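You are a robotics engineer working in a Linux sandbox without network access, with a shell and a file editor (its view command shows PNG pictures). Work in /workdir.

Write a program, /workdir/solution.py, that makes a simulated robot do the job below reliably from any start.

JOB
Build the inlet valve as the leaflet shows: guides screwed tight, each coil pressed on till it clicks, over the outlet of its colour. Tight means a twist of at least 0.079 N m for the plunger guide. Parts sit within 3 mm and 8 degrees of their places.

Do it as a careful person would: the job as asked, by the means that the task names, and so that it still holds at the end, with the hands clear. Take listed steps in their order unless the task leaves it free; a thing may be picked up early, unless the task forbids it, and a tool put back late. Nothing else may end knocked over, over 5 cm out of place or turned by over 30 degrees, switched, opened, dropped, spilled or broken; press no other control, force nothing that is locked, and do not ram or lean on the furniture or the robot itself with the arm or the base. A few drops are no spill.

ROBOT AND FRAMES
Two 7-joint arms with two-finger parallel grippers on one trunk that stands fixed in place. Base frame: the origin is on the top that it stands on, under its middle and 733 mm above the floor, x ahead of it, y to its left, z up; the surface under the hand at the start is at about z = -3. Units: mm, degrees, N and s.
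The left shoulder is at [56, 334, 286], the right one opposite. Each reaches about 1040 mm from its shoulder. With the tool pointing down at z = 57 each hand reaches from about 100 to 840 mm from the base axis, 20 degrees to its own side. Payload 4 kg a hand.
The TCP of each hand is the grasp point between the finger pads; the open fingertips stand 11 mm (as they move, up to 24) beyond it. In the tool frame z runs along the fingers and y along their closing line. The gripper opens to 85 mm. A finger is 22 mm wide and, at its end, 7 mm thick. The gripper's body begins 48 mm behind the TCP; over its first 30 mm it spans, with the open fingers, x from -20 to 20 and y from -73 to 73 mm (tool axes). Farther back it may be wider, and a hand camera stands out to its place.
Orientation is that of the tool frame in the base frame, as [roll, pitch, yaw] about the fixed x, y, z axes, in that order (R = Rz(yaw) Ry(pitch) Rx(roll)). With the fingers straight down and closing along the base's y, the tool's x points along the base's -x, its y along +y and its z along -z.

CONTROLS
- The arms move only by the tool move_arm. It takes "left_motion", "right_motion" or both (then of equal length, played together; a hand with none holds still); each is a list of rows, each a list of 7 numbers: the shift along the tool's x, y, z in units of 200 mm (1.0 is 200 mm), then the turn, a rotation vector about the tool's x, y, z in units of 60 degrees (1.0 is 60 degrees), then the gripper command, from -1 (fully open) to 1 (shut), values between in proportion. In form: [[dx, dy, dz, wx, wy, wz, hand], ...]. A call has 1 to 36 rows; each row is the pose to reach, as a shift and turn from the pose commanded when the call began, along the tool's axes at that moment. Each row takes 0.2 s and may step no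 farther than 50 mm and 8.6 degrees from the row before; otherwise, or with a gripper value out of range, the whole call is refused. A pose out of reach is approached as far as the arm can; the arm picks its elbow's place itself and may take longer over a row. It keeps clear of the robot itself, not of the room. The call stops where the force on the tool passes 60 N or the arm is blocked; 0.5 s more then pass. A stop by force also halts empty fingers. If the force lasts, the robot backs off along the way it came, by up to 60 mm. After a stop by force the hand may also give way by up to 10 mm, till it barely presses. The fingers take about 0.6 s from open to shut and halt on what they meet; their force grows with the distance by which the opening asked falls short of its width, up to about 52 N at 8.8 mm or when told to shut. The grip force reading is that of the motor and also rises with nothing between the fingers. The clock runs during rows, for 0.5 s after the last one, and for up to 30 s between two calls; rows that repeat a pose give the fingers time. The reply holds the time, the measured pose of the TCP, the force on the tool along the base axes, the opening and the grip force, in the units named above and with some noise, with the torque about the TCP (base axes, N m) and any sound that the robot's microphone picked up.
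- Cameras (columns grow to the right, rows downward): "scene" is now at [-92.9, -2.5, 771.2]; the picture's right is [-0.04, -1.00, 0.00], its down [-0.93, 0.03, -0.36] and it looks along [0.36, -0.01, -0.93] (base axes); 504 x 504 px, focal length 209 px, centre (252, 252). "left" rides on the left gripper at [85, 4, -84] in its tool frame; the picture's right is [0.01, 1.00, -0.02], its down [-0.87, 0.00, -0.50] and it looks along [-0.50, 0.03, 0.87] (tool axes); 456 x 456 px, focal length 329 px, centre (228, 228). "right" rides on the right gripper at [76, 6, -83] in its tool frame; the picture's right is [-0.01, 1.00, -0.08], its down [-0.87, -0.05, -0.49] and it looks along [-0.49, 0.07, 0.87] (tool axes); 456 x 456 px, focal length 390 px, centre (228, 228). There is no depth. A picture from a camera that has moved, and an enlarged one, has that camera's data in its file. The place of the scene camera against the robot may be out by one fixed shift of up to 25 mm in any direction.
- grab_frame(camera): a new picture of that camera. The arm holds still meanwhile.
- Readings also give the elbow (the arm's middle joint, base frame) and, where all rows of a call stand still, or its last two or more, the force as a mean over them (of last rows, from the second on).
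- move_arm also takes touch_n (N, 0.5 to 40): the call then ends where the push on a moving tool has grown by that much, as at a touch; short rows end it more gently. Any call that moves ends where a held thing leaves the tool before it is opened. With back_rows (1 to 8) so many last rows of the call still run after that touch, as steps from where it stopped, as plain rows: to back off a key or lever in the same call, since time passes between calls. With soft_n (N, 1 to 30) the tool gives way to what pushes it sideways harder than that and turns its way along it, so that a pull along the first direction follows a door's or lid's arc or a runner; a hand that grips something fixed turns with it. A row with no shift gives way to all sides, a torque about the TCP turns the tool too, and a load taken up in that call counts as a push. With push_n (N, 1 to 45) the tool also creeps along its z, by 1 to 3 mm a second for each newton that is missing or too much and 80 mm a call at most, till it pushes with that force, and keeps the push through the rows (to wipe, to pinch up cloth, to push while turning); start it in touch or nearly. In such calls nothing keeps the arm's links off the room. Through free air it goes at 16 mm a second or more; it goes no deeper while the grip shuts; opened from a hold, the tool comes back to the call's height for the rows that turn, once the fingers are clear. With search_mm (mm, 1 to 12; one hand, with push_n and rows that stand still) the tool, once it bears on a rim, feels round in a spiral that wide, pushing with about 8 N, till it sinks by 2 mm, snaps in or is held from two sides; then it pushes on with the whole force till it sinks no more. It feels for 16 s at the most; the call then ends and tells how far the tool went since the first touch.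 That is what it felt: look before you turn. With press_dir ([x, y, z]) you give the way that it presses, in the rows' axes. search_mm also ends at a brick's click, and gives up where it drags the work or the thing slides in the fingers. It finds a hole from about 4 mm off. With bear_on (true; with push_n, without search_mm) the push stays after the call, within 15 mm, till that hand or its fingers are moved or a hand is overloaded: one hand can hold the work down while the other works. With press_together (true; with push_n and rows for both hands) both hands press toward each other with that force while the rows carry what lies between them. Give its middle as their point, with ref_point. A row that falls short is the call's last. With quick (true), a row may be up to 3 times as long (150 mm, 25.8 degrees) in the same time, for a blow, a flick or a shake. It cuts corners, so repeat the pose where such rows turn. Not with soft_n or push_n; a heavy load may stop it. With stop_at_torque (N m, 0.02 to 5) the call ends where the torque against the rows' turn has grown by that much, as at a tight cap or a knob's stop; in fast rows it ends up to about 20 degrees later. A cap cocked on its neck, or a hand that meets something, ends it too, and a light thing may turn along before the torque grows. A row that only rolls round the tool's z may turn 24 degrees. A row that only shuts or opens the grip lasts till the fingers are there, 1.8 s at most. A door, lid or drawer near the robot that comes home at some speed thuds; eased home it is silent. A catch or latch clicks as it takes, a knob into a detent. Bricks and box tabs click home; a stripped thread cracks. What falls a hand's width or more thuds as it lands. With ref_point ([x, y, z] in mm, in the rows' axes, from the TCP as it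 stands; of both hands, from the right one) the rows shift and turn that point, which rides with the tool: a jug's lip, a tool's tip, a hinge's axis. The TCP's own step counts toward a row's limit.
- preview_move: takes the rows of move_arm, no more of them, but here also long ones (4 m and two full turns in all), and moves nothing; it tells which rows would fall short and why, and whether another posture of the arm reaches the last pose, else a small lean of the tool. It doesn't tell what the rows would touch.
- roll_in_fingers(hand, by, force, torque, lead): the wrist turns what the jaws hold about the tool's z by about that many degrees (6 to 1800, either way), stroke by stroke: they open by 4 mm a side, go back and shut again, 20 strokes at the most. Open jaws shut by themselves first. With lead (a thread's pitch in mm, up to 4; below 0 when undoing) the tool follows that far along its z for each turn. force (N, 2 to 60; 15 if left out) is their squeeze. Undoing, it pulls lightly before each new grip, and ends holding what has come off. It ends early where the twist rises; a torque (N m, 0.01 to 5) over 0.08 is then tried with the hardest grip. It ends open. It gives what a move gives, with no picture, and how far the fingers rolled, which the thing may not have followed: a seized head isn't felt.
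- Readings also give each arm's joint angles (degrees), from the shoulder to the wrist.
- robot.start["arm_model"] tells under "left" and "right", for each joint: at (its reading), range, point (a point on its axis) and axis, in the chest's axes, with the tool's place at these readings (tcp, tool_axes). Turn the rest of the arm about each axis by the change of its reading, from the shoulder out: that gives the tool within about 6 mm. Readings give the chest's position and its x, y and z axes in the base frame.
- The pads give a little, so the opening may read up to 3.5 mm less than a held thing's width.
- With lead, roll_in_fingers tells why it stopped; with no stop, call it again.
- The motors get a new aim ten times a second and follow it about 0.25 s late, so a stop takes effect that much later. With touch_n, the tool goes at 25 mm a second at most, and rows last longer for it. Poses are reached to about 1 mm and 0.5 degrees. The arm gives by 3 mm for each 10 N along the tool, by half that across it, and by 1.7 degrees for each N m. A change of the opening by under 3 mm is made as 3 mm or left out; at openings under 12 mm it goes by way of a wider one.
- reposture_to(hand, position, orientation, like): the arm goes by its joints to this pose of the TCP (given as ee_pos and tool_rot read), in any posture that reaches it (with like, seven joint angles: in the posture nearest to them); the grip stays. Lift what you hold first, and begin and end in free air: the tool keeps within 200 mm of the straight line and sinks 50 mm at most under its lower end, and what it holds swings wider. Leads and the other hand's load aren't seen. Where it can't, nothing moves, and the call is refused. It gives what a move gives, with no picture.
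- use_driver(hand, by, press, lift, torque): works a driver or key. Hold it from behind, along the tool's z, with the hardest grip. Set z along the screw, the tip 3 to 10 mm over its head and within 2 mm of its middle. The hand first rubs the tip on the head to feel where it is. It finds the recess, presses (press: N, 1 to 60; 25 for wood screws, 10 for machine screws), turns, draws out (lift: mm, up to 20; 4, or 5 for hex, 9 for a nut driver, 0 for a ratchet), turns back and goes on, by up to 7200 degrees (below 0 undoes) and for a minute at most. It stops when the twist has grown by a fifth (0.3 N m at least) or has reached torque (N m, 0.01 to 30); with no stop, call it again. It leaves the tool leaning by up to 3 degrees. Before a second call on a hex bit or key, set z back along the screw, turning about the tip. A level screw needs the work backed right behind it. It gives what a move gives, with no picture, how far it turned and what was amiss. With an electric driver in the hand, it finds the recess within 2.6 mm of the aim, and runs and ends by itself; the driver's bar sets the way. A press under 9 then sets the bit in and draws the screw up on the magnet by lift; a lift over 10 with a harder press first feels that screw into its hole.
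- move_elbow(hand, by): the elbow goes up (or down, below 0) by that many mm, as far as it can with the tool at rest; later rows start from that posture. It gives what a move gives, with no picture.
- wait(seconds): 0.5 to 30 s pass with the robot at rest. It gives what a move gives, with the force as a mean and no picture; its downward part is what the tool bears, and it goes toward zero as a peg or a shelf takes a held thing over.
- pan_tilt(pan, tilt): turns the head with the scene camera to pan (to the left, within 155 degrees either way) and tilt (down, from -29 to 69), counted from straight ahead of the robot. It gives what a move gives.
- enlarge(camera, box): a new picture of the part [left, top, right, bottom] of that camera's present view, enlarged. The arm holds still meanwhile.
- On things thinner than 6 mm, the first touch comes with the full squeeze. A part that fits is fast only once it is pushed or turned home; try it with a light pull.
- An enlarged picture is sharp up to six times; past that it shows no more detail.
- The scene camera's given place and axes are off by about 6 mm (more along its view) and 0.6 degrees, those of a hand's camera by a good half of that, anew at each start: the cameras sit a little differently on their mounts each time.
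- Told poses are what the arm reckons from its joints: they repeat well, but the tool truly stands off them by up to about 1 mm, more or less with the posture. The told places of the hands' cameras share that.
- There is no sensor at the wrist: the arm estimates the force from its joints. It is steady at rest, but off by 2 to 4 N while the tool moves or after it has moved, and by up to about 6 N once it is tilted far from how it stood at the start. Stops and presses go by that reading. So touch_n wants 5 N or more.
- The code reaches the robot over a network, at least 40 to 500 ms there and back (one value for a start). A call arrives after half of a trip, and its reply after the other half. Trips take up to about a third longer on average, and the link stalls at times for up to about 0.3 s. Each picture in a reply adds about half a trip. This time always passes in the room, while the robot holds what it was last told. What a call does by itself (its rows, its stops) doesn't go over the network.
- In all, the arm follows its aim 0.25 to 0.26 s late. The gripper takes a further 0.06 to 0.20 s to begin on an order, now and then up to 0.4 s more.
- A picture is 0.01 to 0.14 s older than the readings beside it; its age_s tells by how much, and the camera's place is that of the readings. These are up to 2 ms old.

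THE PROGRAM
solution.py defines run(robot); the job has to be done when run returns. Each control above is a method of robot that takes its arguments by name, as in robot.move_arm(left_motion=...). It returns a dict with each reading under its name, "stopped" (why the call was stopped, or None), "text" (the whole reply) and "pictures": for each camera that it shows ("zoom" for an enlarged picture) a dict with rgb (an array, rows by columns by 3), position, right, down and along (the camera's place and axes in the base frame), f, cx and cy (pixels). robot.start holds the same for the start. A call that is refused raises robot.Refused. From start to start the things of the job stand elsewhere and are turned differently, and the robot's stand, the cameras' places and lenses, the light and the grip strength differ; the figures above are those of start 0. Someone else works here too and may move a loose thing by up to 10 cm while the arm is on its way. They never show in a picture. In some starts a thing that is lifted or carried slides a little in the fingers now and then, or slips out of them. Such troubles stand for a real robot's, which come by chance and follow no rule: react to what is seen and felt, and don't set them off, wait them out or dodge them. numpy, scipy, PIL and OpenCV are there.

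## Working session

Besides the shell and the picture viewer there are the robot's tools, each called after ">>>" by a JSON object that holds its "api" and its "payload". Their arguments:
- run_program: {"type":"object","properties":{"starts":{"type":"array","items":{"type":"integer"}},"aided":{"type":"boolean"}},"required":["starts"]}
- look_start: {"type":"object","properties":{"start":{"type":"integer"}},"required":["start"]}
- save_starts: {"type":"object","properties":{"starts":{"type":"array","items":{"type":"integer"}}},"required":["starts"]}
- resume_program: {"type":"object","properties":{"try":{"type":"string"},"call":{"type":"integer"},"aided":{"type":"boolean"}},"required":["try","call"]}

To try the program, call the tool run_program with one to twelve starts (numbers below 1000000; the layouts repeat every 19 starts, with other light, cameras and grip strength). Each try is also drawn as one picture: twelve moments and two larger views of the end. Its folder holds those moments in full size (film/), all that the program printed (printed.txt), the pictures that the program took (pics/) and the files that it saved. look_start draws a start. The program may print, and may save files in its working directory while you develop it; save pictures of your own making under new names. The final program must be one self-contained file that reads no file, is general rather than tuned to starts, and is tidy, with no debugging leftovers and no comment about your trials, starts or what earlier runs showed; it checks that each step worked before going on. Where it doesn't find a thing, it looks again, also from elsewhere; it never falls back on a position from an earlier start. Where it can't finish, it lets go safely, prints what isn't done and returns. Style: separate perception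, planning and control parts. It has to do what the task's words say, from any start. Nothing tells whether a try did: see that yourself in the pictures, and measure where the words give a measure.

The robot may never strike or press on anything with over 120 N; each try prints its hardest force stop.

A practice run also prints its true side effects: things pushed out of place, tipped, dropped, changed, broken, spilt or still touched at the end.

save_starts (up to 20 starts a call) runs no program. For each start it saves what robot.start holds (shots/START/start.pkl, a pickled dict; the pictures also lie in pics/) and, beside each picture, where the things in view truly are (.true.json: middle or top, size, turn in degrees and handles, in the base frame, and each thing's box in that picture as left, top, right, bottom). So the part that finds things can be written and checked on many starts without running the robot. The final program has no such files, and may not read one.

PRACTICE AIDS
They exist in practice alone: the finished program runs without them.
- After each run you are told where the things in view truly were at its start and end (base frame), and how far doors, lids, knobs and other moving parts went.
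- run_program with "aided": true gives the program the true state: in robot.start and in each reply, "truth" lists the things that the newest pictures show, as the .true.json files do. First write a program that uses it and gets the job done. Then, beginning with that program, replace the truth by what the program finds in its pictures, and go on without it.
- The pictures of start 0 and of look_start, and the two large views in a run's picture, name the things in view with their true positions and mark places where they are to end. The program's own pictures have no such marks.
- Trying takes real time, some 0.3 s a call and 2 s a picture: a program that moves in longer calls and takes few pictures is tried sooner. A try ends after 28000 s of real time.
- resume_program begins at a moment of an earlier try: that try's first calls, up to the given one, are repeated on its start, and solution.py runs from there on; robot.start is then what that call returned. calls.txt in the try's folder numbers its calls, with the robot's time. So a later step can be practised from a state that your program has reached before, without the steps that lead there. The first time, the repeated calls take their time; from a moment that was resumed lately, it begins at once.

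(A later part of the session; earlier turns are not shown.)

```bash
cd /workdir && ls -la . src dev data && wc -l src/*.py && cat src/a_head.py src/b_shapes.py src/b2_kit.py
```

```text
.:
total 68
drwxr-xr-x 10 agent agent  4096 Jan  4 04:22 .
drwxr-xr-x 22 root  root   4096 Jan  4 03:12 ..
drwxr-xr-x  2 agent agent  4096 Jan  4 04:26 data
drwxr-xr-x  2 agent agent  4096 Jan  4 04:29 dev
drwxr-xr-x  3 agent agent  4096 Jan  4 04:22 old
drwxr-xr-x  2 agent agent  4096 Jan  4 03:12 pics
drwxr-xr-x 38 agent agent  4096 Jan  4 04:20 runs
drwxr-xr-x 33 agent agent  4096 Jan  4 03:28 shots
-rw-r--r--  1 agent agent 25356 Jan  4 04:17 solution.py
drwxr-xr-x  2 agent agent  4096 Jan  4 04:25 src
drwxr-xr-x  3 agent agent  4096 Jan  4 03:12 start0

data:
total 186204
drwxr-xr-x  2 agent agent     4096 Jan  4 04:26 .
drwxr-xr-x 10 agent agent     4096 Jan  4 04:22 ..
-rw-r--r--  1 agent agent     9356 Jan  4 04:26 fix.pkl
-rw-r--r--  1 agent agent  9912496 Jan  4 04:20 m100.pkl
-rw-r--r--  1 agent agent  9912189 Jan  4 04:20 m101.pkl
-rw-r--r--  1 agent agent  9912241 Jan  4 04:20 m102.pkl
-rw-r--r--  1 agent agent  9912541 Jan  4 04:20 m103.pkl
-rw-r--r--  1 agent agent  9912241 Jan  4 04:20 m104.pkl
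-rw-r--r--  1 agent agent 12198775 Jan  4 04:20 m105.pkl
-rw-r--r--  1 agent agent  9912149 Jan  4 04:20 m106.pkl
-rw-r--r--  1 agent agent  9912147 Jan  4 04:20 m107.pkl
-rw-r--r--  1 agent agent  9912112 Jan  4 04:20 m108.pkl
-rw-r--r--  1 agent agent  9912149 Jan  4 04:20 m109.pkl
-rw-r--r--  1 agent agent  9912020 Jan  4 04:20 m110.pkl
-rw-r--r--  1 agent agent  9912631 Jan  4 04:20 m111.pkl
-rw-r--r--  1 agent agent  9912149 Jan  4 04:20 m112.pkl
-rw-r--r--  1 agent agent  9912631 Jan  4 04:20 m113.pkl
-rw-r--r--  1 agent agent  9912496 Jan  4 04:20 m95.pkl
-rw-r--r--  1 agent agent  9912241 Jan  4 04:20 m96.pkl
-rw-r--r--  1 agent agent  9912543 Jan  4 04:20 m97.pkl
-rw-r--r--  1 agent agent  9912714 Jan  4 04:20 m98.pkl
-rw-r--r--  1 agent agent  9912020 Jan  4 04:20 m99.pkl

dev:
total 12380
drwxr-xr-x  2 agent agent    4096 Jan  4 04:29 .
drwxr-xr-x 10 agent agent    4096 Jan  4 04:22 ..
-rw-r--r--  1 agent agent    2470 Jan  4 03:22 base.py
-rw-r--r--  1 agent agent    3822 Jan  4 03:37 base2.py
-rw-r--r--  1 agent agent     316 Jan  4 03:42 cal0.pkl
-rw-r--r--  1 agent agent    1461 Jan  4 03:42 cal0.py
-rw-r--r--  1 agent agent     500 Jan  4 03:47 cal1.pkl
-rw-r--r--  1 agent agent    1770 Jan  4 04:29 env.py
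-rw-r--r--  1 agent agent    1106 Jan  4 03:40 gr.py
-rw-r--r--  1 agent agent    1202 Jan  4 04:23 lv.py
-rw-r--r--  1 agent agent 2357946 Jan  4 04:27 m.png
-rw-r--r--  1 agent agent 1459245 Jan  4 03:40 m2.png
-rw-r--r--  1 agent agent    1160 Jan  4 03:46 models0.py
-rw-r--r--  1 agent agent     554 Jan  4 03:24 mont.py
-rw-r--r--  1 agent agent     961 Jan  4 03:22 ov.py
-rw-r--r--  1 agent agent 2707465 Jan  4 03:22 ov0.png
-rw-r--r--  1 agent agent 2822381 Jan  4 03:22 ov1.png
-rw-r--r--  1 agent agent 2748474 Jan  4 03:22 ov2.png
-rw-r--r--  1 agent agent  422969 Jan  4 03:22 ov3.png
-rw-r--r--  1 agent agent    1201 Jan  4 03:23 p1.py
-rw-r--r--  1 agent agent     593 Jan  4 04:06 p10.py
-rw-r--r--  1 agent agent     285 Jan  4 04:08 p11.py
-rw-r--r--  1 agent agent    1296 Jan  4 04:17 p12.py
-rw-r--r--  1 agent agent    1596 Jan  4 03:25 p2.py
-rw-r--r--  1 agent agent    2368 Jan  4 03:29 p3.py
-rw-r--r--  1 agent agent    1124 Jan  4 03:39 p4.py
-rw-r--r--  1 agent agent    3352 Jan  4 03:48 p5.py
-rw-r--r--  1 agent agent    3498 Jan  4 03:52 p6.py
-rw-r--r--  1 agent agent    1505 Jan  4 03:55 p7.py
-rw-r--r--  1 agent agent     351 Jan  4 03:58 p8.py
-rw-r--r--  1 agent agent    1737 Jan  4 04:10 p9.py
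-rw-r--r--  1 agent agent     771 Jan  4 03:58 res.py
-rw-r--r--  1 agent agent    3669 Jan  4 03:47 shape.py
-rw-r--r--  1 agent agent     735 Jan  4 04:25 t_fix.py
-rw-r--r--  1 agent agent     948 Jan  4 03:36 t_kin.py
-rw-r--r--  1 agent agent    2323 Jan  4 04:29 t_parts.py
-rw-r--r--  1 agent agent    1261 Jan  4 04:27 t_sal.py
-rw-r--r--  1 agent agent    1001 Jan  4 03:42 tools.py
-rw-r--r--  1 agent agent    2784 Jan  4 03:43 vote.py
-rw-r--r--  1 agent agent    2250 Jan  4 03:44 vote2.py

src:
total 56
drwxr-xr-x  2 agent agent  4096 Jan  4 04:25 .
drwxr-xr-x 10 agent agent  4096 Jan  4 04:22 ..
-rw-r--r--  1 agent agent  2779 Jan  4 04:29 a_head.py
-rw-r--r--  1 agent agent  5648 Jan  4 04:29 b2_kit.py
-rw-r--r--  1 agent agent  6790 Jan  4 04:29 b_shapes.py
-rw-r--r--  1 agent agent  7791 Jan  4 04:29 c2_find.py
-rw-r--r--  1 agent agent 10176 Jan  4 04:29 c_core.py
-rw-r--r--  1 agent agent  4504 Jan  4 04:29 d_kin.py
  103 src/a_head.py
  102 src/b2_kit.py
  154 src/b_shapes.py
  153 src/c2_find.py
  179 src/c_core.py
   83 src/d_kin.py
  774 total
"""Builds the inlet valve: diaphragms, plungers, guides, coils and the sieve, in the leaflet's order.

Parts of the program: geometry, models, perception, planning, control and the job itself.
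Lengths are in mm, angles in degrees, and poses in the robot's base frame unless noted.
"""
from dataclasses import dataclass, field
from functools import cached_property
from itertools import product

import cv2
import numpy as np
from scipy import ndimage
from scipy.spatial.transform import Rotation

# ======================================================================== geometry

X, Y, Z = np.eye(3)
DOWN = np.diag([-1.0, 1.0, -1.0])
SIDES = ("left", "right")


def unit(v):
    v = np.asarray(v, float)
    return v / np.maximum(np.linalg.norm(v, axis=-1, keepdims=True), 1e-9)


def norm(v):
    return np.linalg.norm(v, axis=-1)


def wrap(angle):
    return (angle + 180.0) % 360.0 - 180.0


def turn(axis, angle):
    """Rotation matrices about a unit axis, one for each angle."""
    a = np.radians(angle)[..., None, None]
    k = np.cross(np.eye(3), axis)
    return np.eye(3) + np.sin(a) * k + (1.0 - np.cos(a)) * (k @ k)


def from_rotvec(vector):
    return Rotation.from_rotvec(vector, degrees=True).as_matrix()


def to_rotvec(matrix):
    return Rotation.from_matrix(matrix).as_rotvec(degrees=True)


def angle_between(a, b):
    return np.degrees(np.arccos(np.clip(np.sum(unit(a) * unit(b), axis=-1), -1.0, 1.0)))


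def swing(a, b):
    """The shortest rotation that takes direction a to direction b."""
    axis = np.cross(a, b)
    if norm(axis) < 1e-6:
        axis = np.cross(a, Y if abs(a[1]) < 0.9 else X)
    return turn(unit(axis), angle_between(a, b))


@dataclass
class Pose:
    p: np.ndarray
    R: np.ndarray = field(default_factory=lambda: np.eye(3))

    @staticmethod
    def flat(x, y, z, yaw):
        return Pose(np.array([x, y, z], float), turn(Z, yaw))

    @property
    def axis(self):
        return self.R[:, 2]

    @property
    def yaw(self):
        return float(np.degrees(np.arctan2(self.R[1, 0], self.R[0, 0])))

    def __matmul__(self, other):
        return Pose(self.p + self.R @ other.p, self.R @ other.R)

    def inverse(self):
        return Pose(-self.R.T @ self.p, self.R.T)

    def to_world(self, points):
        return np.asarray(points, float) @ self.R.T + self.p

    def to_local(self, points):
        return (np.asarray(points, float) - self.p) @ self.R

    def shifted(self, by):
        return Pose(self.p + by, self.R)

    def advanced(self, distance):
        return Pose(self.p + distance * self.axis, self.R)

    def nudged(self, shift, rotvec):
        """Shifted and turned along its own axes."""
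        return self @ Pose(np.asarray(shift, float), from_rotvec(rotvec))



ORIGIN = Pose(np.zeros(3))


# ======================================================================== shapes


class Lathe:
    """A solid of revolution about a vertical axis, given by its (radius, height) outline.

    `rims` lists the outline's corners that show as edges (all of them if left out).
    """
    CELL, BORDER = 0.1, 3.0

    def __init__(self, outline, at=(0.0, 0.0), rims=None):
        self.outline = np.array(outline, float)
        self.at = np.array([*at, 0.0])
        self.rims = [c for i, c in enumerate(self.outline) if c[0] > 0 and (rims is None or i in rims)]
        self.radius = self.outline[:, 0].max()
        self.bottom, self.top = self.outline[:, 1].min(), self.outline[:, 1].max()
        self.bounds = Box(self.at + (-self.radius, -self.radius, self.bottom),
                          self.at + (self.radius, self.radius, self.top))
        self.origin = np.array([0.0, self.bottom - self.BORDER])
        cells = np.rint((self.outline - self.origin) / self.CELL).astype(np.int32)
        section = np.zeros(cells.max(axis=0)[::-1] + 2, np.uint8)
        cv2.fillPoly(section, [cells], 1)
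        self.section = ndimage.binary_erosion(np.pad(section, ((0, 0), (2, 0)), "edge"), iterations=2)[:, 2:]

    def hides(self, points, eye):
        enter, leave = self.bounds.crossing(points, eye)
        hidden = enter < leave
        steps = np.linspace(enter[hidden], leave[hidden], 40).T[..., None]
        d = points[hidden, None] + steps * unit(eye - points[hidden])[:, None] - self.at
        cells = np.stack([d[..., 2] - self.origin[1], np.hypot(d[..., 0], d[..., 1])]) / self.CELL + 0.5
        rows, cols = (np.clip(c, 0, n - 1).astype(int) for c, n in zip(cells, self.section.shape))
        hidden[hidden] = self.section[rows, cols].any(axis=1)
        return hidden

    def distance(self, points):
        """Signed distance to the cylinder that encloses the solid."""
        d = points - self.at
        return corner_distance(np.stack([np.hypot(d[..., 0], d[..., 1]) - self.radius,
                                         np.maximum(d[..., 2] - self.top, self.bottom - d[..., 2])], -1))

    def hulls(self):
        rings = [self.at + r * circle(16) + z * Z for r, z in self.outline]
        return [np.vstack(pair) for pair in zip(rings, rings[1:])]

    def edges(self, eye, spacing):
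        for r, z in self.rims:
            out = circle(max(12, int(2 * np.pi * r / spacing)))
            yield self.at + r * out + z * Z, out[:, [1, 0, 2]] * [-1, 1, 0]
        off = (eye - self.at)[:2]
        for (r, z0), (r1, z1) in zip(self.outline, self.outline[1:]):
            if r == r1 and 0 < r < norm(off) and z1 - z0 > 2.0:
                for sign in (-1, 1):
                    a = np.arctan2(off[1], off[0]) + sign * np.arccos(r / norm(off))
                    foot = self.at + r * np.array([np.cos(a), np.sin(a), 0.0])
                    yield segment(foot + z0 * Z, foot + z1 * Z, spacing)


class Box:
    """A block between two corners; it has edges unless it is `plain`."""

    def __init__(self, low, high, plain=False):
        self.low, self.high = np.minimum(low, high).astype(float), np.maximum(low, high).astype(float)
        self.corners = np.where(np.indices((2, 2, 2)).reshape(3, 8).T, self.high, self.low)
        self.plain = plain

    def crossing(self, points, eye):
        """How far from each point its line to the eye enters and leaves the block."""
        toward = unit(eye - points) + 1e-9
        ends = np.stack([self.low + 0.15 - points, self.high - 0.15 - points]) / toward
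        return np.maximum(ends.min(axis=0).max(axis=1), 0.5), ends.max(axis=0).min(axis=1)

    def hides(self, points, eye):
        return np.less(*self.crossing(points, eye))

    def distance(self, points):
        return corner_distance(np.maximum(self.low - points, points - self.high))

    def hulls(self):
        return [self.corners]

    def edges(self, eye, spacing):
        for i, bit in product(range(0 if self.plain else 8), (1, 2, 4)):
            if not i & bit and norm(self.corners[i + bit] - self.corners[i]) > 2.0:
                yield segment(self.corners[i], self.corners[i + bit], spacing)

    def surface(self, spacing):
        counts = np.ceil((self.high - self.low) / spacing).astype(int)
        grid = np.indices(counts + 1).reshape(3, -1).T / counts
        return self.low + (self.high - self.low) * grid[np.any(grid % 1 == 0, axis=1)]


class Rod:
    """A bar with round ends between two points. Without a radius it is a drawn line."""

    def __init__(self, a, b, radius=0.0):
        self.a, self.b, self.radius = np.array(a, float), np.array(b, float), radius

    def hides(self, points, eye):
        if not self.radius:
            return np.zeros(len(points), bool)
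        return (self.distance(np.linspace(points, eye, 30)) < 0).any(axis=0)

    def distance(self, points):
        along = self.b - self.a
        share = np.clip((points - self.a) @ along / (along @ along), 0.0, 1.0)
        return norm(points - self.a - share[..., None] * along) - self.radius

    def hulls(self):
        ball = self.radius * unit(np.indices((3, 3, 3)).reshape(3, -1).T - 1.0)
        stops = np.linspace(self.a, self.b, 8 if self.radius else 0)
        return [np.vstack([ball + a, ball + b]) for a, b in zip(stops, stops[1:])]

    def edges(self, eye, spacing):
        yield segment(self.a, self.b, spacing)


class Model:
    """A rigid thing made of simple shapes."""

    def __init__(self, *shapes):
        self.shapes = shapes
        self.hulls = [hull for shape in shapes for hull in shape.hulls()]
        corners = np.vstack(self.hulls)
        self.middle = (corners.min(axis=0) + corners.max(axis=0)) / 2
        self.radius = norm(corners - self.middle).max()

    def distance(self, points):
        return np.min([s.distance(points) for s in self.shapes], axis=0)

    def hides(self, points, eye):
        """Which of these points (model frame) the model hides from the eye."""
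        return np.any([s.hides(points, eye) for s in self.shapes], axis=0)

    def edges(self, eye, spacing):
        """Points on the edges that show from the eye (model frame), and the edges' directions there."""
        points, tangents = (np.vstack(a) for a in zip(*(e for s in self.shapes for e in s.edges(eye, spacing))))
        shown = ~self.hides(points, eye)
        return points[shown], tangents[shown]


def corner_distance(beyond):
    return norm(np.maximum(beyond, 0.0)) + np.minimum(beyond.max(axis=-1), 0.0)


def circle(n):
    a = np.linspace(0, 2 * np.pi, n, endpoint=False)
    return np.column_stack([np.cos(a), np.sin(a), 0 * a])


def segment(a, b, spacing):
    n = max(2, int(norm(b - a) / spacing))
    return a + np.outer((np.arange(n) + 0.5) / n, b - a), np.tile(unit(b - a), (n, 1))


# ======================================================================== the kit and the robot's bulk

# The valve's frame lies on the table under the middle seat, with x toward the inlet.
SEATS = [np.array([0.0, y, 0.0]) for y in (52.45, 0.0, -52.45)]
INLET = np.array([58.1, 0.0, 0.0])
COLLAR = np.array([-22.5, 0.0, 35.0])
BOARD = Model(Box((-60.7, -106.4, 0), (80.8, 106.4, 13.3)))
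MANIFOLD = Model(
    *[Lathe([(0, 39.5), (13.95, 39.5), (13.95, 42.3), (11.25, 42.3), (11.15, 51), (9.6, 51.3), (8.6, 50.2),
             (8.6, 46.3), (1.85, 46.3), (0, 46.3)], seat[:2], rims=(4, 5, 6, 8)) for seat in SEATS],
    Lathe([(0, 14), (13.2, 14), (13.2, 57.5), (11.7, 57.7), (10.6, 56), (10.6, 44), (0, 44)], INLET[:2], (2, 3, 4)),
    Box((-17.2, -72.3, 13), (17.2, 72.3, 39.3)), Box((17, -13.3, 13), (50, 13.3, 35)),
    Box((-10, -90, 13), (10, 90, 17), plain=True),
    *[Box(seat + (-46, -7.8, 19), seat + (-17, 7.8, 35.5), plain=True) for seat in SEATS],
    *[Lathe([(0, 13), (4, 13), (4, 13.8), (0, 13.8)], (x, y), rims=()) for x in (-50.7, 70.8) for y in (-96.4, 96.4)])
VALVE = Model(*BOARD.shapes, *MANIFOLD.shapes)

RACK = Model(Box((-13.3, -58.6, 0), (13.3, 58.6, 11.3)), Box((-13.3, 58, 0), (13.3, 70.9, 3.6)),
             Box((-13.3, -58, 0), (13.3, -70.9, 3.6)))
RACK_FLOOR = 4.0

# The leaflet's frame lies in the middle of its lower edge, with z up the sheet.
LEAFLET_LEAN = Pose(np.zeros(3), turn(Y, 28.0))
LEAFLET = Model(Box((0, -210, 0), (1, 210, 299)),
                *[Rod((0, y, 7), (0, y, 270)) for y in (-201, -100.5, 0, 100.5, 201)],
                *[Rod((0, -201, z), (0, 201, z)) for z in (7, 139, 270)])
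LEAFLET_STAND = Model(Box((0, -210, 0), (195, 210, 60)), Box((80, -210, 0), (195, 210, 150)),
                      Box((130, -210, 0), (195, 210, 265)))


@dataclass(eq=False)
class Kind:
    """A kind of part. Heights count from its foot, as it stands the right way up."""
    name: str
    body: Lathe
    colours: tuple
    tilts: tuple        # the tilts at which it can rest on a table
    width: float        # where it is gripped from above
    hold: float         # height of the fingertips in that grip
    squeeze: float      # by how much the opening asked falls short of the width
    side_width: float   # where it is gripped from the side
    waist: float        # a grip from the side stays below this height
    entry: float        # its foot's height over the table where it first meets the valve
    home: float         # and where it comes to sit
    extras: tuple = ()

    def __post_init__(self):
        self.shell = Model(self.body)
        self.model = Model(self.body, *self.extras)
        self.length = self.body.top

    def resting(self, x, y, level, yaw, tilt):
        """Its pose when it rests on a level with its middle over (x, y)."""
        R = turn(Y, tilt)
        low = (np.vstack(self.shell.hulls) @ R[2]).min()
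        return Pose.flat(x, y, level, yaw) @ Pose(np.array([-R[0, 2] * self.length / 2, 0.0, -low]), R)


DIAPHRAGM = Kind(
    "diaphragm", Lathe([(0, 0), (8.25, 0), (8.25, 3.2), (5.9, 3.2), (5.9, 13.5), (5.4, 14), (4.35, 14), (3.4, 13),
                        (3.4, 6), (0, 6)], rims=(1, 2, 3, 4, 6, 7)),
    ("plain",), (0, 103, 180), width=11.4, hold=7.5, squeeze=5.0, side_width=16.0, waist=5.0, entry=51.3, home=46.3)
PLUNGER = Kind(
    "plunger", Lathe([(0, 0), (2.1, 0), (3.1, 1.3), (3.1, 24.7), (2.1, 26), (0, 26)]),
    ("plain",), (0, 90), width=6.0, hold=15.0, squeeze=4.0, side_width=6.0, waist=12.0, entry=60.3, home=52.3)
GUIDE = Kind(
    "guide", Lathe([(12, 0), (14.1, 0), (14.1, 17.5), (7.2, 17.5), (7.2, 44.3), (5.6, 46), (0, 46), (0, 43), (4, 43),
                    (4, 18), (6.5, 12), (12, 12)], rims=range(6)),
    ("plain",), (0, 103), width=14.4, hold=26.0, squeeze=9.0, side_width=27.0, waist=18.0, entry=51.3, home=46.2)
COIL = Kind(
    "coil", Lathe([(7.55, 0), (14.6, 0), (15.7, 1.3), (15.7, 24.8), (14.5, 26), (7.9, 26), (7.55, 25.5)],
                  rims=(0, 2, 3, 4, 6)),
    ("red", "green", "blue"), (0, 90, 180), width=30.5, hold=10.0, squeeze=10.0, side_width=30.5, waist=10.0,
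    entry=89.3, home=61.0,
    extras=(Box((15, -8.3, 9), (21.6, 8.3, 22)), Box((15.6, 4.2, 22), (21.2, 5, 30)),
            Box((15.6, -4.2, 22), (21.2, -5, 30))))
SIEVE = Kind(
    "sieve", Lathe([(0, 0), (9.5, 0), (9.5, 11), (12.5, 11), (12.5, 20), (8.2, 20), (8.2, 11), (0, 11)],
                   rims=(1, 3, 4, 5)),
    ("orange",), (0, 90, 180), width=24.0, hold=13.0, squeeze=5.0, side_width=18.5, waist=9.0, entry=57.7, home=46.7)
KINDS = (DIAPHRAGM, PLUNGER, GUIDE, COIL, SIEVE)

MAST = Model(Lathe([(0, -10), (52, -10), (52, 55), (0, 55)]), Lathe([(0, 0), (34, 0), (34, 100), (0, 100)]),
             Box((-95, -26, 98), (77, 26, 117)), Rod((0, 0, 115), (-135, 0, 770), 16.0))


def fingertip(opening):
    """How far the fingertips stand beyond the TCP."""
    return np.sqrt(57.5 ** 2 - (opening / 2 - 5.5) ** 2) - 33.0


def hand_boxes(opening):
    """The gripper and its camera in the tool frame, fingertips first."""
    y, z = opening / 2, fingertip(opening)
    finger = [((-11, y, z - 38), (11, y + 7, z)), ((-7, y + 7, z - 42), (7, y + 14, z - 8)),
              ((-13, y, z - 56), (13, y + 35, z - 40)), ((-10, 30, -97), (10, 76, z - 56))]
    boxes = [Box(np.multiply(low, (1, s, 1)), np.multiply(high, (1, s, 1))) for low, high in finger for s in (1, -1)]
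    return boxes + [Box((-20, -42, -100), (20, 42, -48)), Box((-56, -15, -126), (-30, 15, -86)),
                    Box((-38, -38, -175), (38, 38, -100)), Box((66, -17, -137), (100, 17, -86)),
                    Box((0, -48, -175), (80, 48, -137))]
```

```bash
cd /workdir && cat src/c_core.py src/c2_find.py
```

```text
# ======================================================================== perception


class View:
    """A picture with the place of its camera. `cover` lists (model, pose) of things that may block the sight."""
    TONES = np.array([[0.33, 0.33, 0.33], [1.0, -1.0, 0.0], [0.4, 0.4, -0.8]], np.float32)

    def __init__(self, rgb, camera, f, centre, cover=()):
        self.rgb, self.camera, self.f, self.centre = np.asarray(rgb, np.float32), camera, f, np.asarray(centre, float)
        self.told, self.cover = camera, list(cover)
        self.size = np.array(self.rgb.shape[1::-1])
        self.tones = np.log(cv2.GaussianBlur(self.rgb, (0, 0), 0.7) + 0.25 * self.rgb.mean() + 1.0) @ self.TONES.T

    @staticmethod
    def of(picture, error=ORIGIN):
        axes = Rotation.from_matrix(np.array([picture["right"], picture["down"], picture["along"]], float).T)
        view = View(picture["rgb"], Pose(np.array(picture["position"], float), axes.as_matrix()), picture["f"],
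                    (picture["cx"] - 0.5, picture["cy"] - 0.5))
        view.camera = view.told @ error
        return view

    def project(self, points, camera=None):
        local = (camera or self.camera).to_local(points)
        return self.centre + self.f * local[..., :2] / np.maximum(local[..., 2:], 1.0)

    def on_plane(self, pixels, z):
        """Where the lines of sight through these pixels meet the level plane at height z."""
        xy = (np.asarray(pixels, float) - self.centre) / self.f
        rays = np.concatenate([xy, np.ones(xy.shape[:-1] + (1,))], -1) @ self.camera.R.T
        return self.camera.p + rays * (z - self.camera.p[2]) / np.minimum(rays[..., 2:], -1e-3)

    def pixels_per_mm(self, point):
        return self.f / max(self.camera.to_local(point)[2], 1.0)

    def holds(self, pixels, border=2.0):
        return np.all((pixels > border) & (pixels < self.size - 1 - border), axis=-1)

    def levelled(self, z, scale, low, high):
        """The same sight redrawn as from straight above: a rectangle on the level z, at `scale` pixels a mm."""
        eye = self.camera.p
        camera, f, centre = Pose(eye, np.array([-Y, -X, -Z]).T), scale * (eye[2] - z), scale * (high - eye[:2])[::-1]
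        rows, cols = np.indices(np.ceil(scale * (high - low)).astype(int))
        pixels = self.project(np.dstack([high[0] - rows / scale, high[1] - cols / scale, np.full(rows.shape, z)]))
        shrink = self.f / (eye[2] - z) / scale
        source = cv2.GaussianBlur(self.rgb, (0, 0), 0.35 * shrink) if shrink > 1.5 else self.rgb
        rgb = cv2.remap(source, pixels.astype(np.float32), None, cv2.INTER_LINEAR, borderMode=cv2.BORDER_REPLICATE)
        view = View(rgb, camera, f, centre, self.cover)
        view.shown = self.holds(pixels, 0.0)
        return view

    def cropped(self, corner, size):
        rgb = cv2.getRectSubPix(self.rgb, (size, size), tuple(corner + (size - 1) / 2))
        return View(rgb, self.camera, self.f, self.centre - corner)

    def silhouette(self, model, pose, grow=0):
        mask = np.zeros(self.size[::-1], np.uint8)
        for hull in model.hulls:
            points = pose.to_world(hull)
            if self.camera.to_local(points)[:, 2].min() > 5.0:
                cv2.fillConvexPoly(mask, cv2.convexHull(np.rint(8 * self.project(points)).astype(np.int32)), 1, shift=3)
        return (cv2.dilate(mask, disc(grow)) if grow else mask) > 0

    def outline(self, model, pose, spacing, covered=True):
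        """The model's visible edge points (model frame), their pixels, and the edges' normals in the picture."""
        points, tangents = model.edges(pose.to_local(self.camera.p), spacing)
        for other, at in self.cover if covered else ():
            shown = ~other.hides(at.to_local(pose.to_world(points)), at.to_local(self.camera.p))
            points, tangents = points[shown], tangents[shown]
        pixels = self.project(pose.to_world(points))
        along = unit(self.project(pose.to_world(points + 0.1 * tangents)) - pixels)
        return points, pixels, along[:, ::-1] * [1, -1]

    @cached_property
    def edge_field(self):
        """Edge directions as doubled-angle vectors, of a length near 1 at a clear edge."""
        gx, gy = (cv2.Sobel(self.tones, -1, *d, scale=0.125) for d in ((1, 0), (0, 1)))
        xx, xy, yy = ((a * b).sum(axis=2) for a, b in ((gx, gx), (gx, gy), (gy, gy)))
        floor = max(0.02 ** 2, 6.0 * float(np.median(xx + yy)))
        return cv2.GaussianBlur(np.dstack([xx - yy, 2 * xy]) / (xx + yy + floor)[..., None], (0, 0), 0.6)

    def edge_template(self, model, pose, spacing, below=np.inf):
        """The model's edges under a height, in the form of the edge field."""
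        points, pixels, normals = self.outline(model, pose, spacing, covered=False)
        keep = self.holds(pixels) & (pose.to_world(points)[:, 2] < below)
        (cols, rows), (nx, ny) = np.rint(pixels[keep]).astype(int).T, normals[keep].T
        template = np.zeros_like(self.edge_field)
        np.add.at(template, (rows, cols), np.column_stack([nx * nx - ny * ny, 2 * nx * ny]) / max(keep.sum(), 1))
        return template

    def matches(self, image, template, point, reach, count=1):
        """Slides a template over an image by up to `reach` mm: the best scores with the level shifts of `point`."""
        steps = int(np.ceil(reach * self.pixels_per_mm(point)))
        left, top, width, height = cv2.boundingRect(template.any(axis=2).astype(np.uint8))
        window = cv2.warpAffine(image, np.float32([[1, 0, steps - left], [0, 1, steps - top]]),
                                (width + 2 * steps, height + 2 * steps), flags=cv2.INTER_NEAREST)
        for rank in range(count if width else 0):
            if not rank:
                scores = cv2.matchTemplate(window, template[top:top + height, left:left + width], cv2.TM_CCORR)
            _, score, _, best = cv2.minMaxLoc(scores)
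            cv2.circle(scores, best, 10, -1.0, -1)
            yield score, self.on_plane(self.project(point) + best - steps, point[2]) - point

    def nearest_edges(self, pixels, normals, reach):
        """For each point the step along its normal (pixels) to the best edge within reach, and its clearness."""
        pitch = max(0.5, reach / 12.0)
        steps = np.arange(-np.ceil(reach / pitch) - 2, np.ceil(reach / pitch) + 3) * pitch
        line = pixels[:, None] + steps[:, None] * normals[:, None]
        aside = (normals[:, ::-1] * [1, -1])[:, None]
        profile = sum(cv2.remap(self.tones, (line + k * aside).astype(np.float32), None, cv2.INTER_CUBIC,
                                borderMode=cv2.BORDER_REPLICATE) for k in (-1.5, 0.0, 1.5)) / 3.0
        slope = norm(profile[:, 2:] - profile[:, :-2]) / (2 * pitch)
        before, middle, after = slope[:, :-2], slope[:, 1:-1], slope[:, 2:]
        merit = np.where((middle >= before) & (middle > after), middle, 0.0) * np.exp(-(steps[2:-2] / reach) ** 2)
        best = np.arange(len(pixels)), merit.argmax(axis=1)
        bend = np.minimum(before[best] - 2 * middle[best] + after[best], -1e-9)
        offset = steps[2:-2][best[1]] + pitch * np.clip(0.5 * (before[best] - after[best]) / bend, -0.5, 0.5)
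        clearness = np.where(merit[best] > 0, middle[best] ** 2 / (middle[best] ** 2 + 0.02 ** 2), 0.0)
        return offset, clearness * self.holds(pixels)


def disc(radius):
    return cv2.getStructuringElement(cv2.MORPH_ELLIPSE, (2 * int(radius) + 1,) * 2)


def fit_edges(model, views, place, x, spread, reaches=(1.0, 0.5, 0.3), spacing=0.8):
    """Least-squares fit of a model's edges to the pictures.

    place(x, view) gives the model's pose and the camera's for parameters x; spread is how far they are
    expected to stray from their first values. Returns x and the share of the edges that were found.
    """
    x = np.array(x, float)
    first, stiffness = x.copy(), np.diag((0.3 / np.array(spread, float)) ** 2)
    share = 0.0
    for reach in reaches:
        found = []
        for view in views:
            pose, view.camera = place(x, view)
            points, pixels, normals = view.outline(model, pose, spacing)
            inside = view.holds(pixels)
            if inside.sum() >= 8:
                points, pixels, normals = points[inside], pixels[inside], normals[inside]
                scale = view.pixels_per_mm(pose.p)
                offset, clear = view.nearest_edges(pixels, normals, max(reach * scale, 1.5))
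                found.append((view, points, pixels + offset[:, None] * normals, normals / scale, clear, scale))
        if not found:
            return x, 0.0

        def misses(values):
            placed = [place(values, f[0]) for f in found]
            return np.concatenate([np.sum((view.project(pose.to_world(points), camera) - goal) * normals, axis=1)
                                   for (view, points, goal, normals, *_), (pose, camera) in zip(found, placed)])

        clearness = np.concatenate([f[4] for f in found])
        grain = np.concatenate([np.full(len(f[4]), max(0.25 * reach, 0.4 / f[5])) for f in found])
        miss = misses(x)
        J = np.column_stack([(misses(x + 0.01 * e) - miss) / 0.01 for e in np.eye(len(x))])
        step = np.zeros(len(x))
        for widen in (4.0, 2.0, 1.5, 1.0, 1.0):
            weight = clearness / (1.0 + ((miss + J @ step) / (widen * grain)) ** 2) ** 2
            step = -np.linalg.solve(J.T @ (weight[:, None] * J) + stiffness,
                                    J.T @ (weight * miss) + stiffness @ (x - first))
        x += step
        share = float(np.mean(clearness * (np.abs(miss + J @ step) < 2.0 * grain)))
    return x, share


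def fit_pose(view, model, pose, shift, rotation, frame=np.eye(3), **options):
    """Refines a model's pose; shift and rotation say how far it may stray along and about the frame's axes."""
    middle = pose.to_world(model.middle)

    def moved(x):
        R = from_rotvec(frame @ x[3:])
        return Pose(middle + frame @ x[:3] + R @ (pose.p - middle), R @ pose.R)

    x, share = fit_edges(model, [view], lambda x, v: (moved(x), v.camera), np.zeros(6),
                         np.maximum([*shift, *rotation], 1e-3), **options)
    return moved(x), share


WORK_LOW, WORK_HIGH = np.array([-260.0, -620.0]), np.array([780.0, 620.0])
HUES = {"red": (-40, 14), "orange": (14, 45), "green": (85, 180), "blue": (180, 265)}


@dataclass(eq=False)
class Part:
    """A loose part as it was last seen; `tilt` names the face that it rests on."""
    kind: Kind
    colour: str
    pose: Pose
    tilt: float
    score: float

    @property
    def middle(self):
        return self.pose.to_world(self.kind.shell.middle)


def find_fixture(view, model, table, yaws, lean=ORIGIN):
    """Searches the whole table for a large thing: by its low edges first, then by all of them."""
    coarse, fine = (view.levelled(table, scale, WORK_LOW, WORK_HIGH) for scale in (0.3, 0.6))
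    for other, at in view.cover:
        coarse.edge_field[coarse.silhouette(other, at, 4)] = 0.0
    middle = np.array([300.0, 0.0, table])
    guesses = []
    for yaw in yaws:
        pose = Pose.flat(*middle, yaw) @ lean
        template = coarse.edge_template(model, pose, 3.0, below=table + 45.0)
        guesses += [(score, pose.shifted(shift))
                    for score, shift in coarse.matches(coarse.edge_field, template, middle, 520.0, 3)]
    guesses = [(score, pose.shifted(shift)) for _, pose in best_of(guesses, 40)
               for score, shift in fine.matches(fine.edge_field, fine.edge_template(model, pose, 3.0), pose.p, 10.0)]
    fits = [fit_pose(view, model, pose, (20, 20, 0), (0, 0, 10), reaches=(6.0, 3.0, 1.5, 1.0), spacing=2.5)
            for _, pose in best_of(guesses, 4)]
    return max(fits, key=lambda fit: fit[1])


def best_of(scored, count):
    return sorted(scored, key=lambda item: -item[0])[:count]


def colour_of(pixels):
    """The name of the colour that most of these RGB pixels have."""
    hue, saturation, _ = cv2.cvtColor(np.float32(pixels)[None], cv2.COLOR_RGB2HSV)[0].T
    hue = (hue + 60.0) % 360.0 - 60.0
    strong = saturation > np.where((hue > 85) & (hue < 265), 0.35, 0.55)
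    shares = {name: np.mean(strong & (hue > low) & (hue <= high)) for name, (low, high) in HUES.items()}
    name = max(shares, key=shares.get)
    return name if shares[name] > 0.3 else "plain"


def standing_out(flat, ground, scale):
    """Which pixels of a level surface differ clearly from the surface's own colour around them."""
    light = np.log(cv2.GaussianBlur(flat.rgb, (0, 0), 0.7 * scale) + 4.0)
    tones = np.dstack([light.mean(axis=2), -np.diff(light, axis=2)])
    plain = ground & (norm((tones - np.median(tones[ground], axis=0)) / (0.6, 0.15, 0.15)) < 1.0)
    for _ in range(2):
        if plain.sum() < 50:
            return np.zeros_like(ground)
        weighted = cv2.resize(np.dstack([tones, np.ones_like(tones[..., 0])]) * plain[..., None], None,
                              fx=0.125, fy=0.125, interpolation=cv2.INTER_AREA)
        around = cv2.resize(cv2.GaussianBlur(weighted, (0, 0), 2.5 * scale), flat.size)
        excess = tones - around[..., :3] / (around[..., 3:] + 1e-6)
        scatter = np.cov(excess[plain][::5].T) + np.diag([0.12, 0.012, 0.015]) ** 2
        deviation = norm(excess @ np.linalg.cholesky(np.linalg.inv(scatter)))
        plain = ground & (deviation < 3.0)
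    return ground & (deviation > 6.0)


class PartFinder:
    """Finds the loose parts that a view shows within a rectangle of the table."""
    PATCH = 60.0

    def __init__(self, view, table, supports, low, high, scale):
        """`supports` lists (model, pose, level) of the fixtures on which parts may rest."""
        self.view, self.table, self.supports, self.scale = view, table, supports, scale
        self.flat = flat = view.levelled(table, scale, low, high)
        self.free = flat.shown.copy()
        for model, pose in view.cover:
            self.free &= ~flat.silhouette(model, pose, 1.5 * scale)
        self.grounds = [flat.silhouette(model, pose) for model, pose, _ in supports]
        self.grounds.append(~np.any(self.grounds, axis=0))
        self.odd, self.known = np.zeros_like(self.free), np.zeros_like(self.free)
        for ground in self.grounds:
            inner = self.free & (cv2.erode(np.uint8(ground), disc(1.5 * scale)) > 0)
            if inner.sum() > 400 * scale ** 2:
                self.odd |= standing_out(flat, inner, scale)
                self.known |= inner
        vast = cv2.morphologyEx(np.uint8(self.odd | ~flat.shown), cv2.MORPH_OPEN,
                                np.ones((int(48 * scale),) * 2, np.uint8))
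        self.known &= cv2.dilate(vast, disc(12 * scale)) == 0
        self.odd &= self.known

    def shows(self, point):
        pixel = self.flat.project(point)
        return self.flat.holds(pixel, 8 * self.scale) and self.free[tuple(np.int32(pixel)[::-1])]

    def parts(self):
        found, left = [], self.odd.copy()
        for _ in range(40):
            solid = cv2.morphologyEx(np.uint8(left), cv2.MORPH_OPEN, disc(1.2 * self.scale))
            count, labels, stats, centres = cv2.connectedComponentsWithStats(solid)
            areas = stats[1:, cv2.CC_STAT_AREA] / self.scale ** 2
            if count < 2 or areas.max() < 25.0:
                break
            blob = labels == areas.argmax() + 1
            part = self._explain(blob, left)
            if part is None:
                left &= ~blob
                continue
            found.append(part)
            taken = self.flat.silhouette(part.kind.model, part.pose, 3.0 * self.scale)
            left &= ~(taken if (taken & blob).any() else blob)
        return found

    def _explain(self, blob, left):
        """The resting part that best accounts for a blob, or for a piece of it."""
        depth = cv2.distanceTransform(np.uint8(blob), cv2.DIST_L2, 3)
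        core = np.argwhere(depth >= 0.6 * depth.max())
        seed = core[norm(core - core.mean(axis=0)).argmin()][::-1]
        half = int(self.PATCH * self.scale)
        patch = self.flat.cropped(seed - half, 2 * half)
        evidence = np.float32(left) - np.float32(self.known & ~self.odd)
        image = np.dstack([patch.edge_field, cv2.getRectSubPix(evidence, patch.size, tuple(seed - 0.5))])
        colour = colour_of(self.flat.rgb[blob & (cv2.circle(np.zeros(blob.shape, np.uint8), seed, half // 4, 1, -1) > 0)])
        levels = [level for (*_, level), ground in zip(self.supports, self.grounds) if (ground & blob).any()]
        area, guesses = blob.sum() / self.scale ** 2, []
        for kind, level in product(KINDS, [self.table, *levels]):
            if colour not in kind.colours or area < 0.2 * kind.body.radius * kind.length:
                continue
            aim = self.flat.on_plane(seed, level + min(kind.length / 2, kind.body.radius))
            for tilt in kind.tilts:
                for yaw in range(0, 360, 15) if 0 < tilt < 180 else (0,):
                    pose = kind.resting(*aim[:2], level, yaw, tilt)
                    for score, shift in patch.matches(image, self._template(patch, kind, pose), aim, 18.0):
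                        if self._level_at(aim + shift) == level:
                            guesses.append((score, Part(kind, colour, pose.shifted(shift), tilt, score)))
        return next((part for score, part in best_of(guesses, 1) if score > 0.4), None)

    def _template(self, patch, kind, pose):
        inside = patch.silhouette(kind.shell, pose)
        grown = [cv2.dilate(np.uint8(inside), disc(mm * self.scale)) > 0 for mm in (1.5, 4.5)]
        rim = grown[1] & ~grown[0]
        region = inside / max(inside.sum(), 1) * 0.4 - rim / max(rim.sum(), 1) * 0.3
        return np.dstack([0.5 * patch.edge_template(kind.shell, pose, 1.5), np.float32(region)])

    def _level_at(self, point):
        for model, pose, level in self.supports:
            if model.distance(pose.to_local(point) * (1, 1, 0) + Z) < 1.0:
                return level
        return self.table
```

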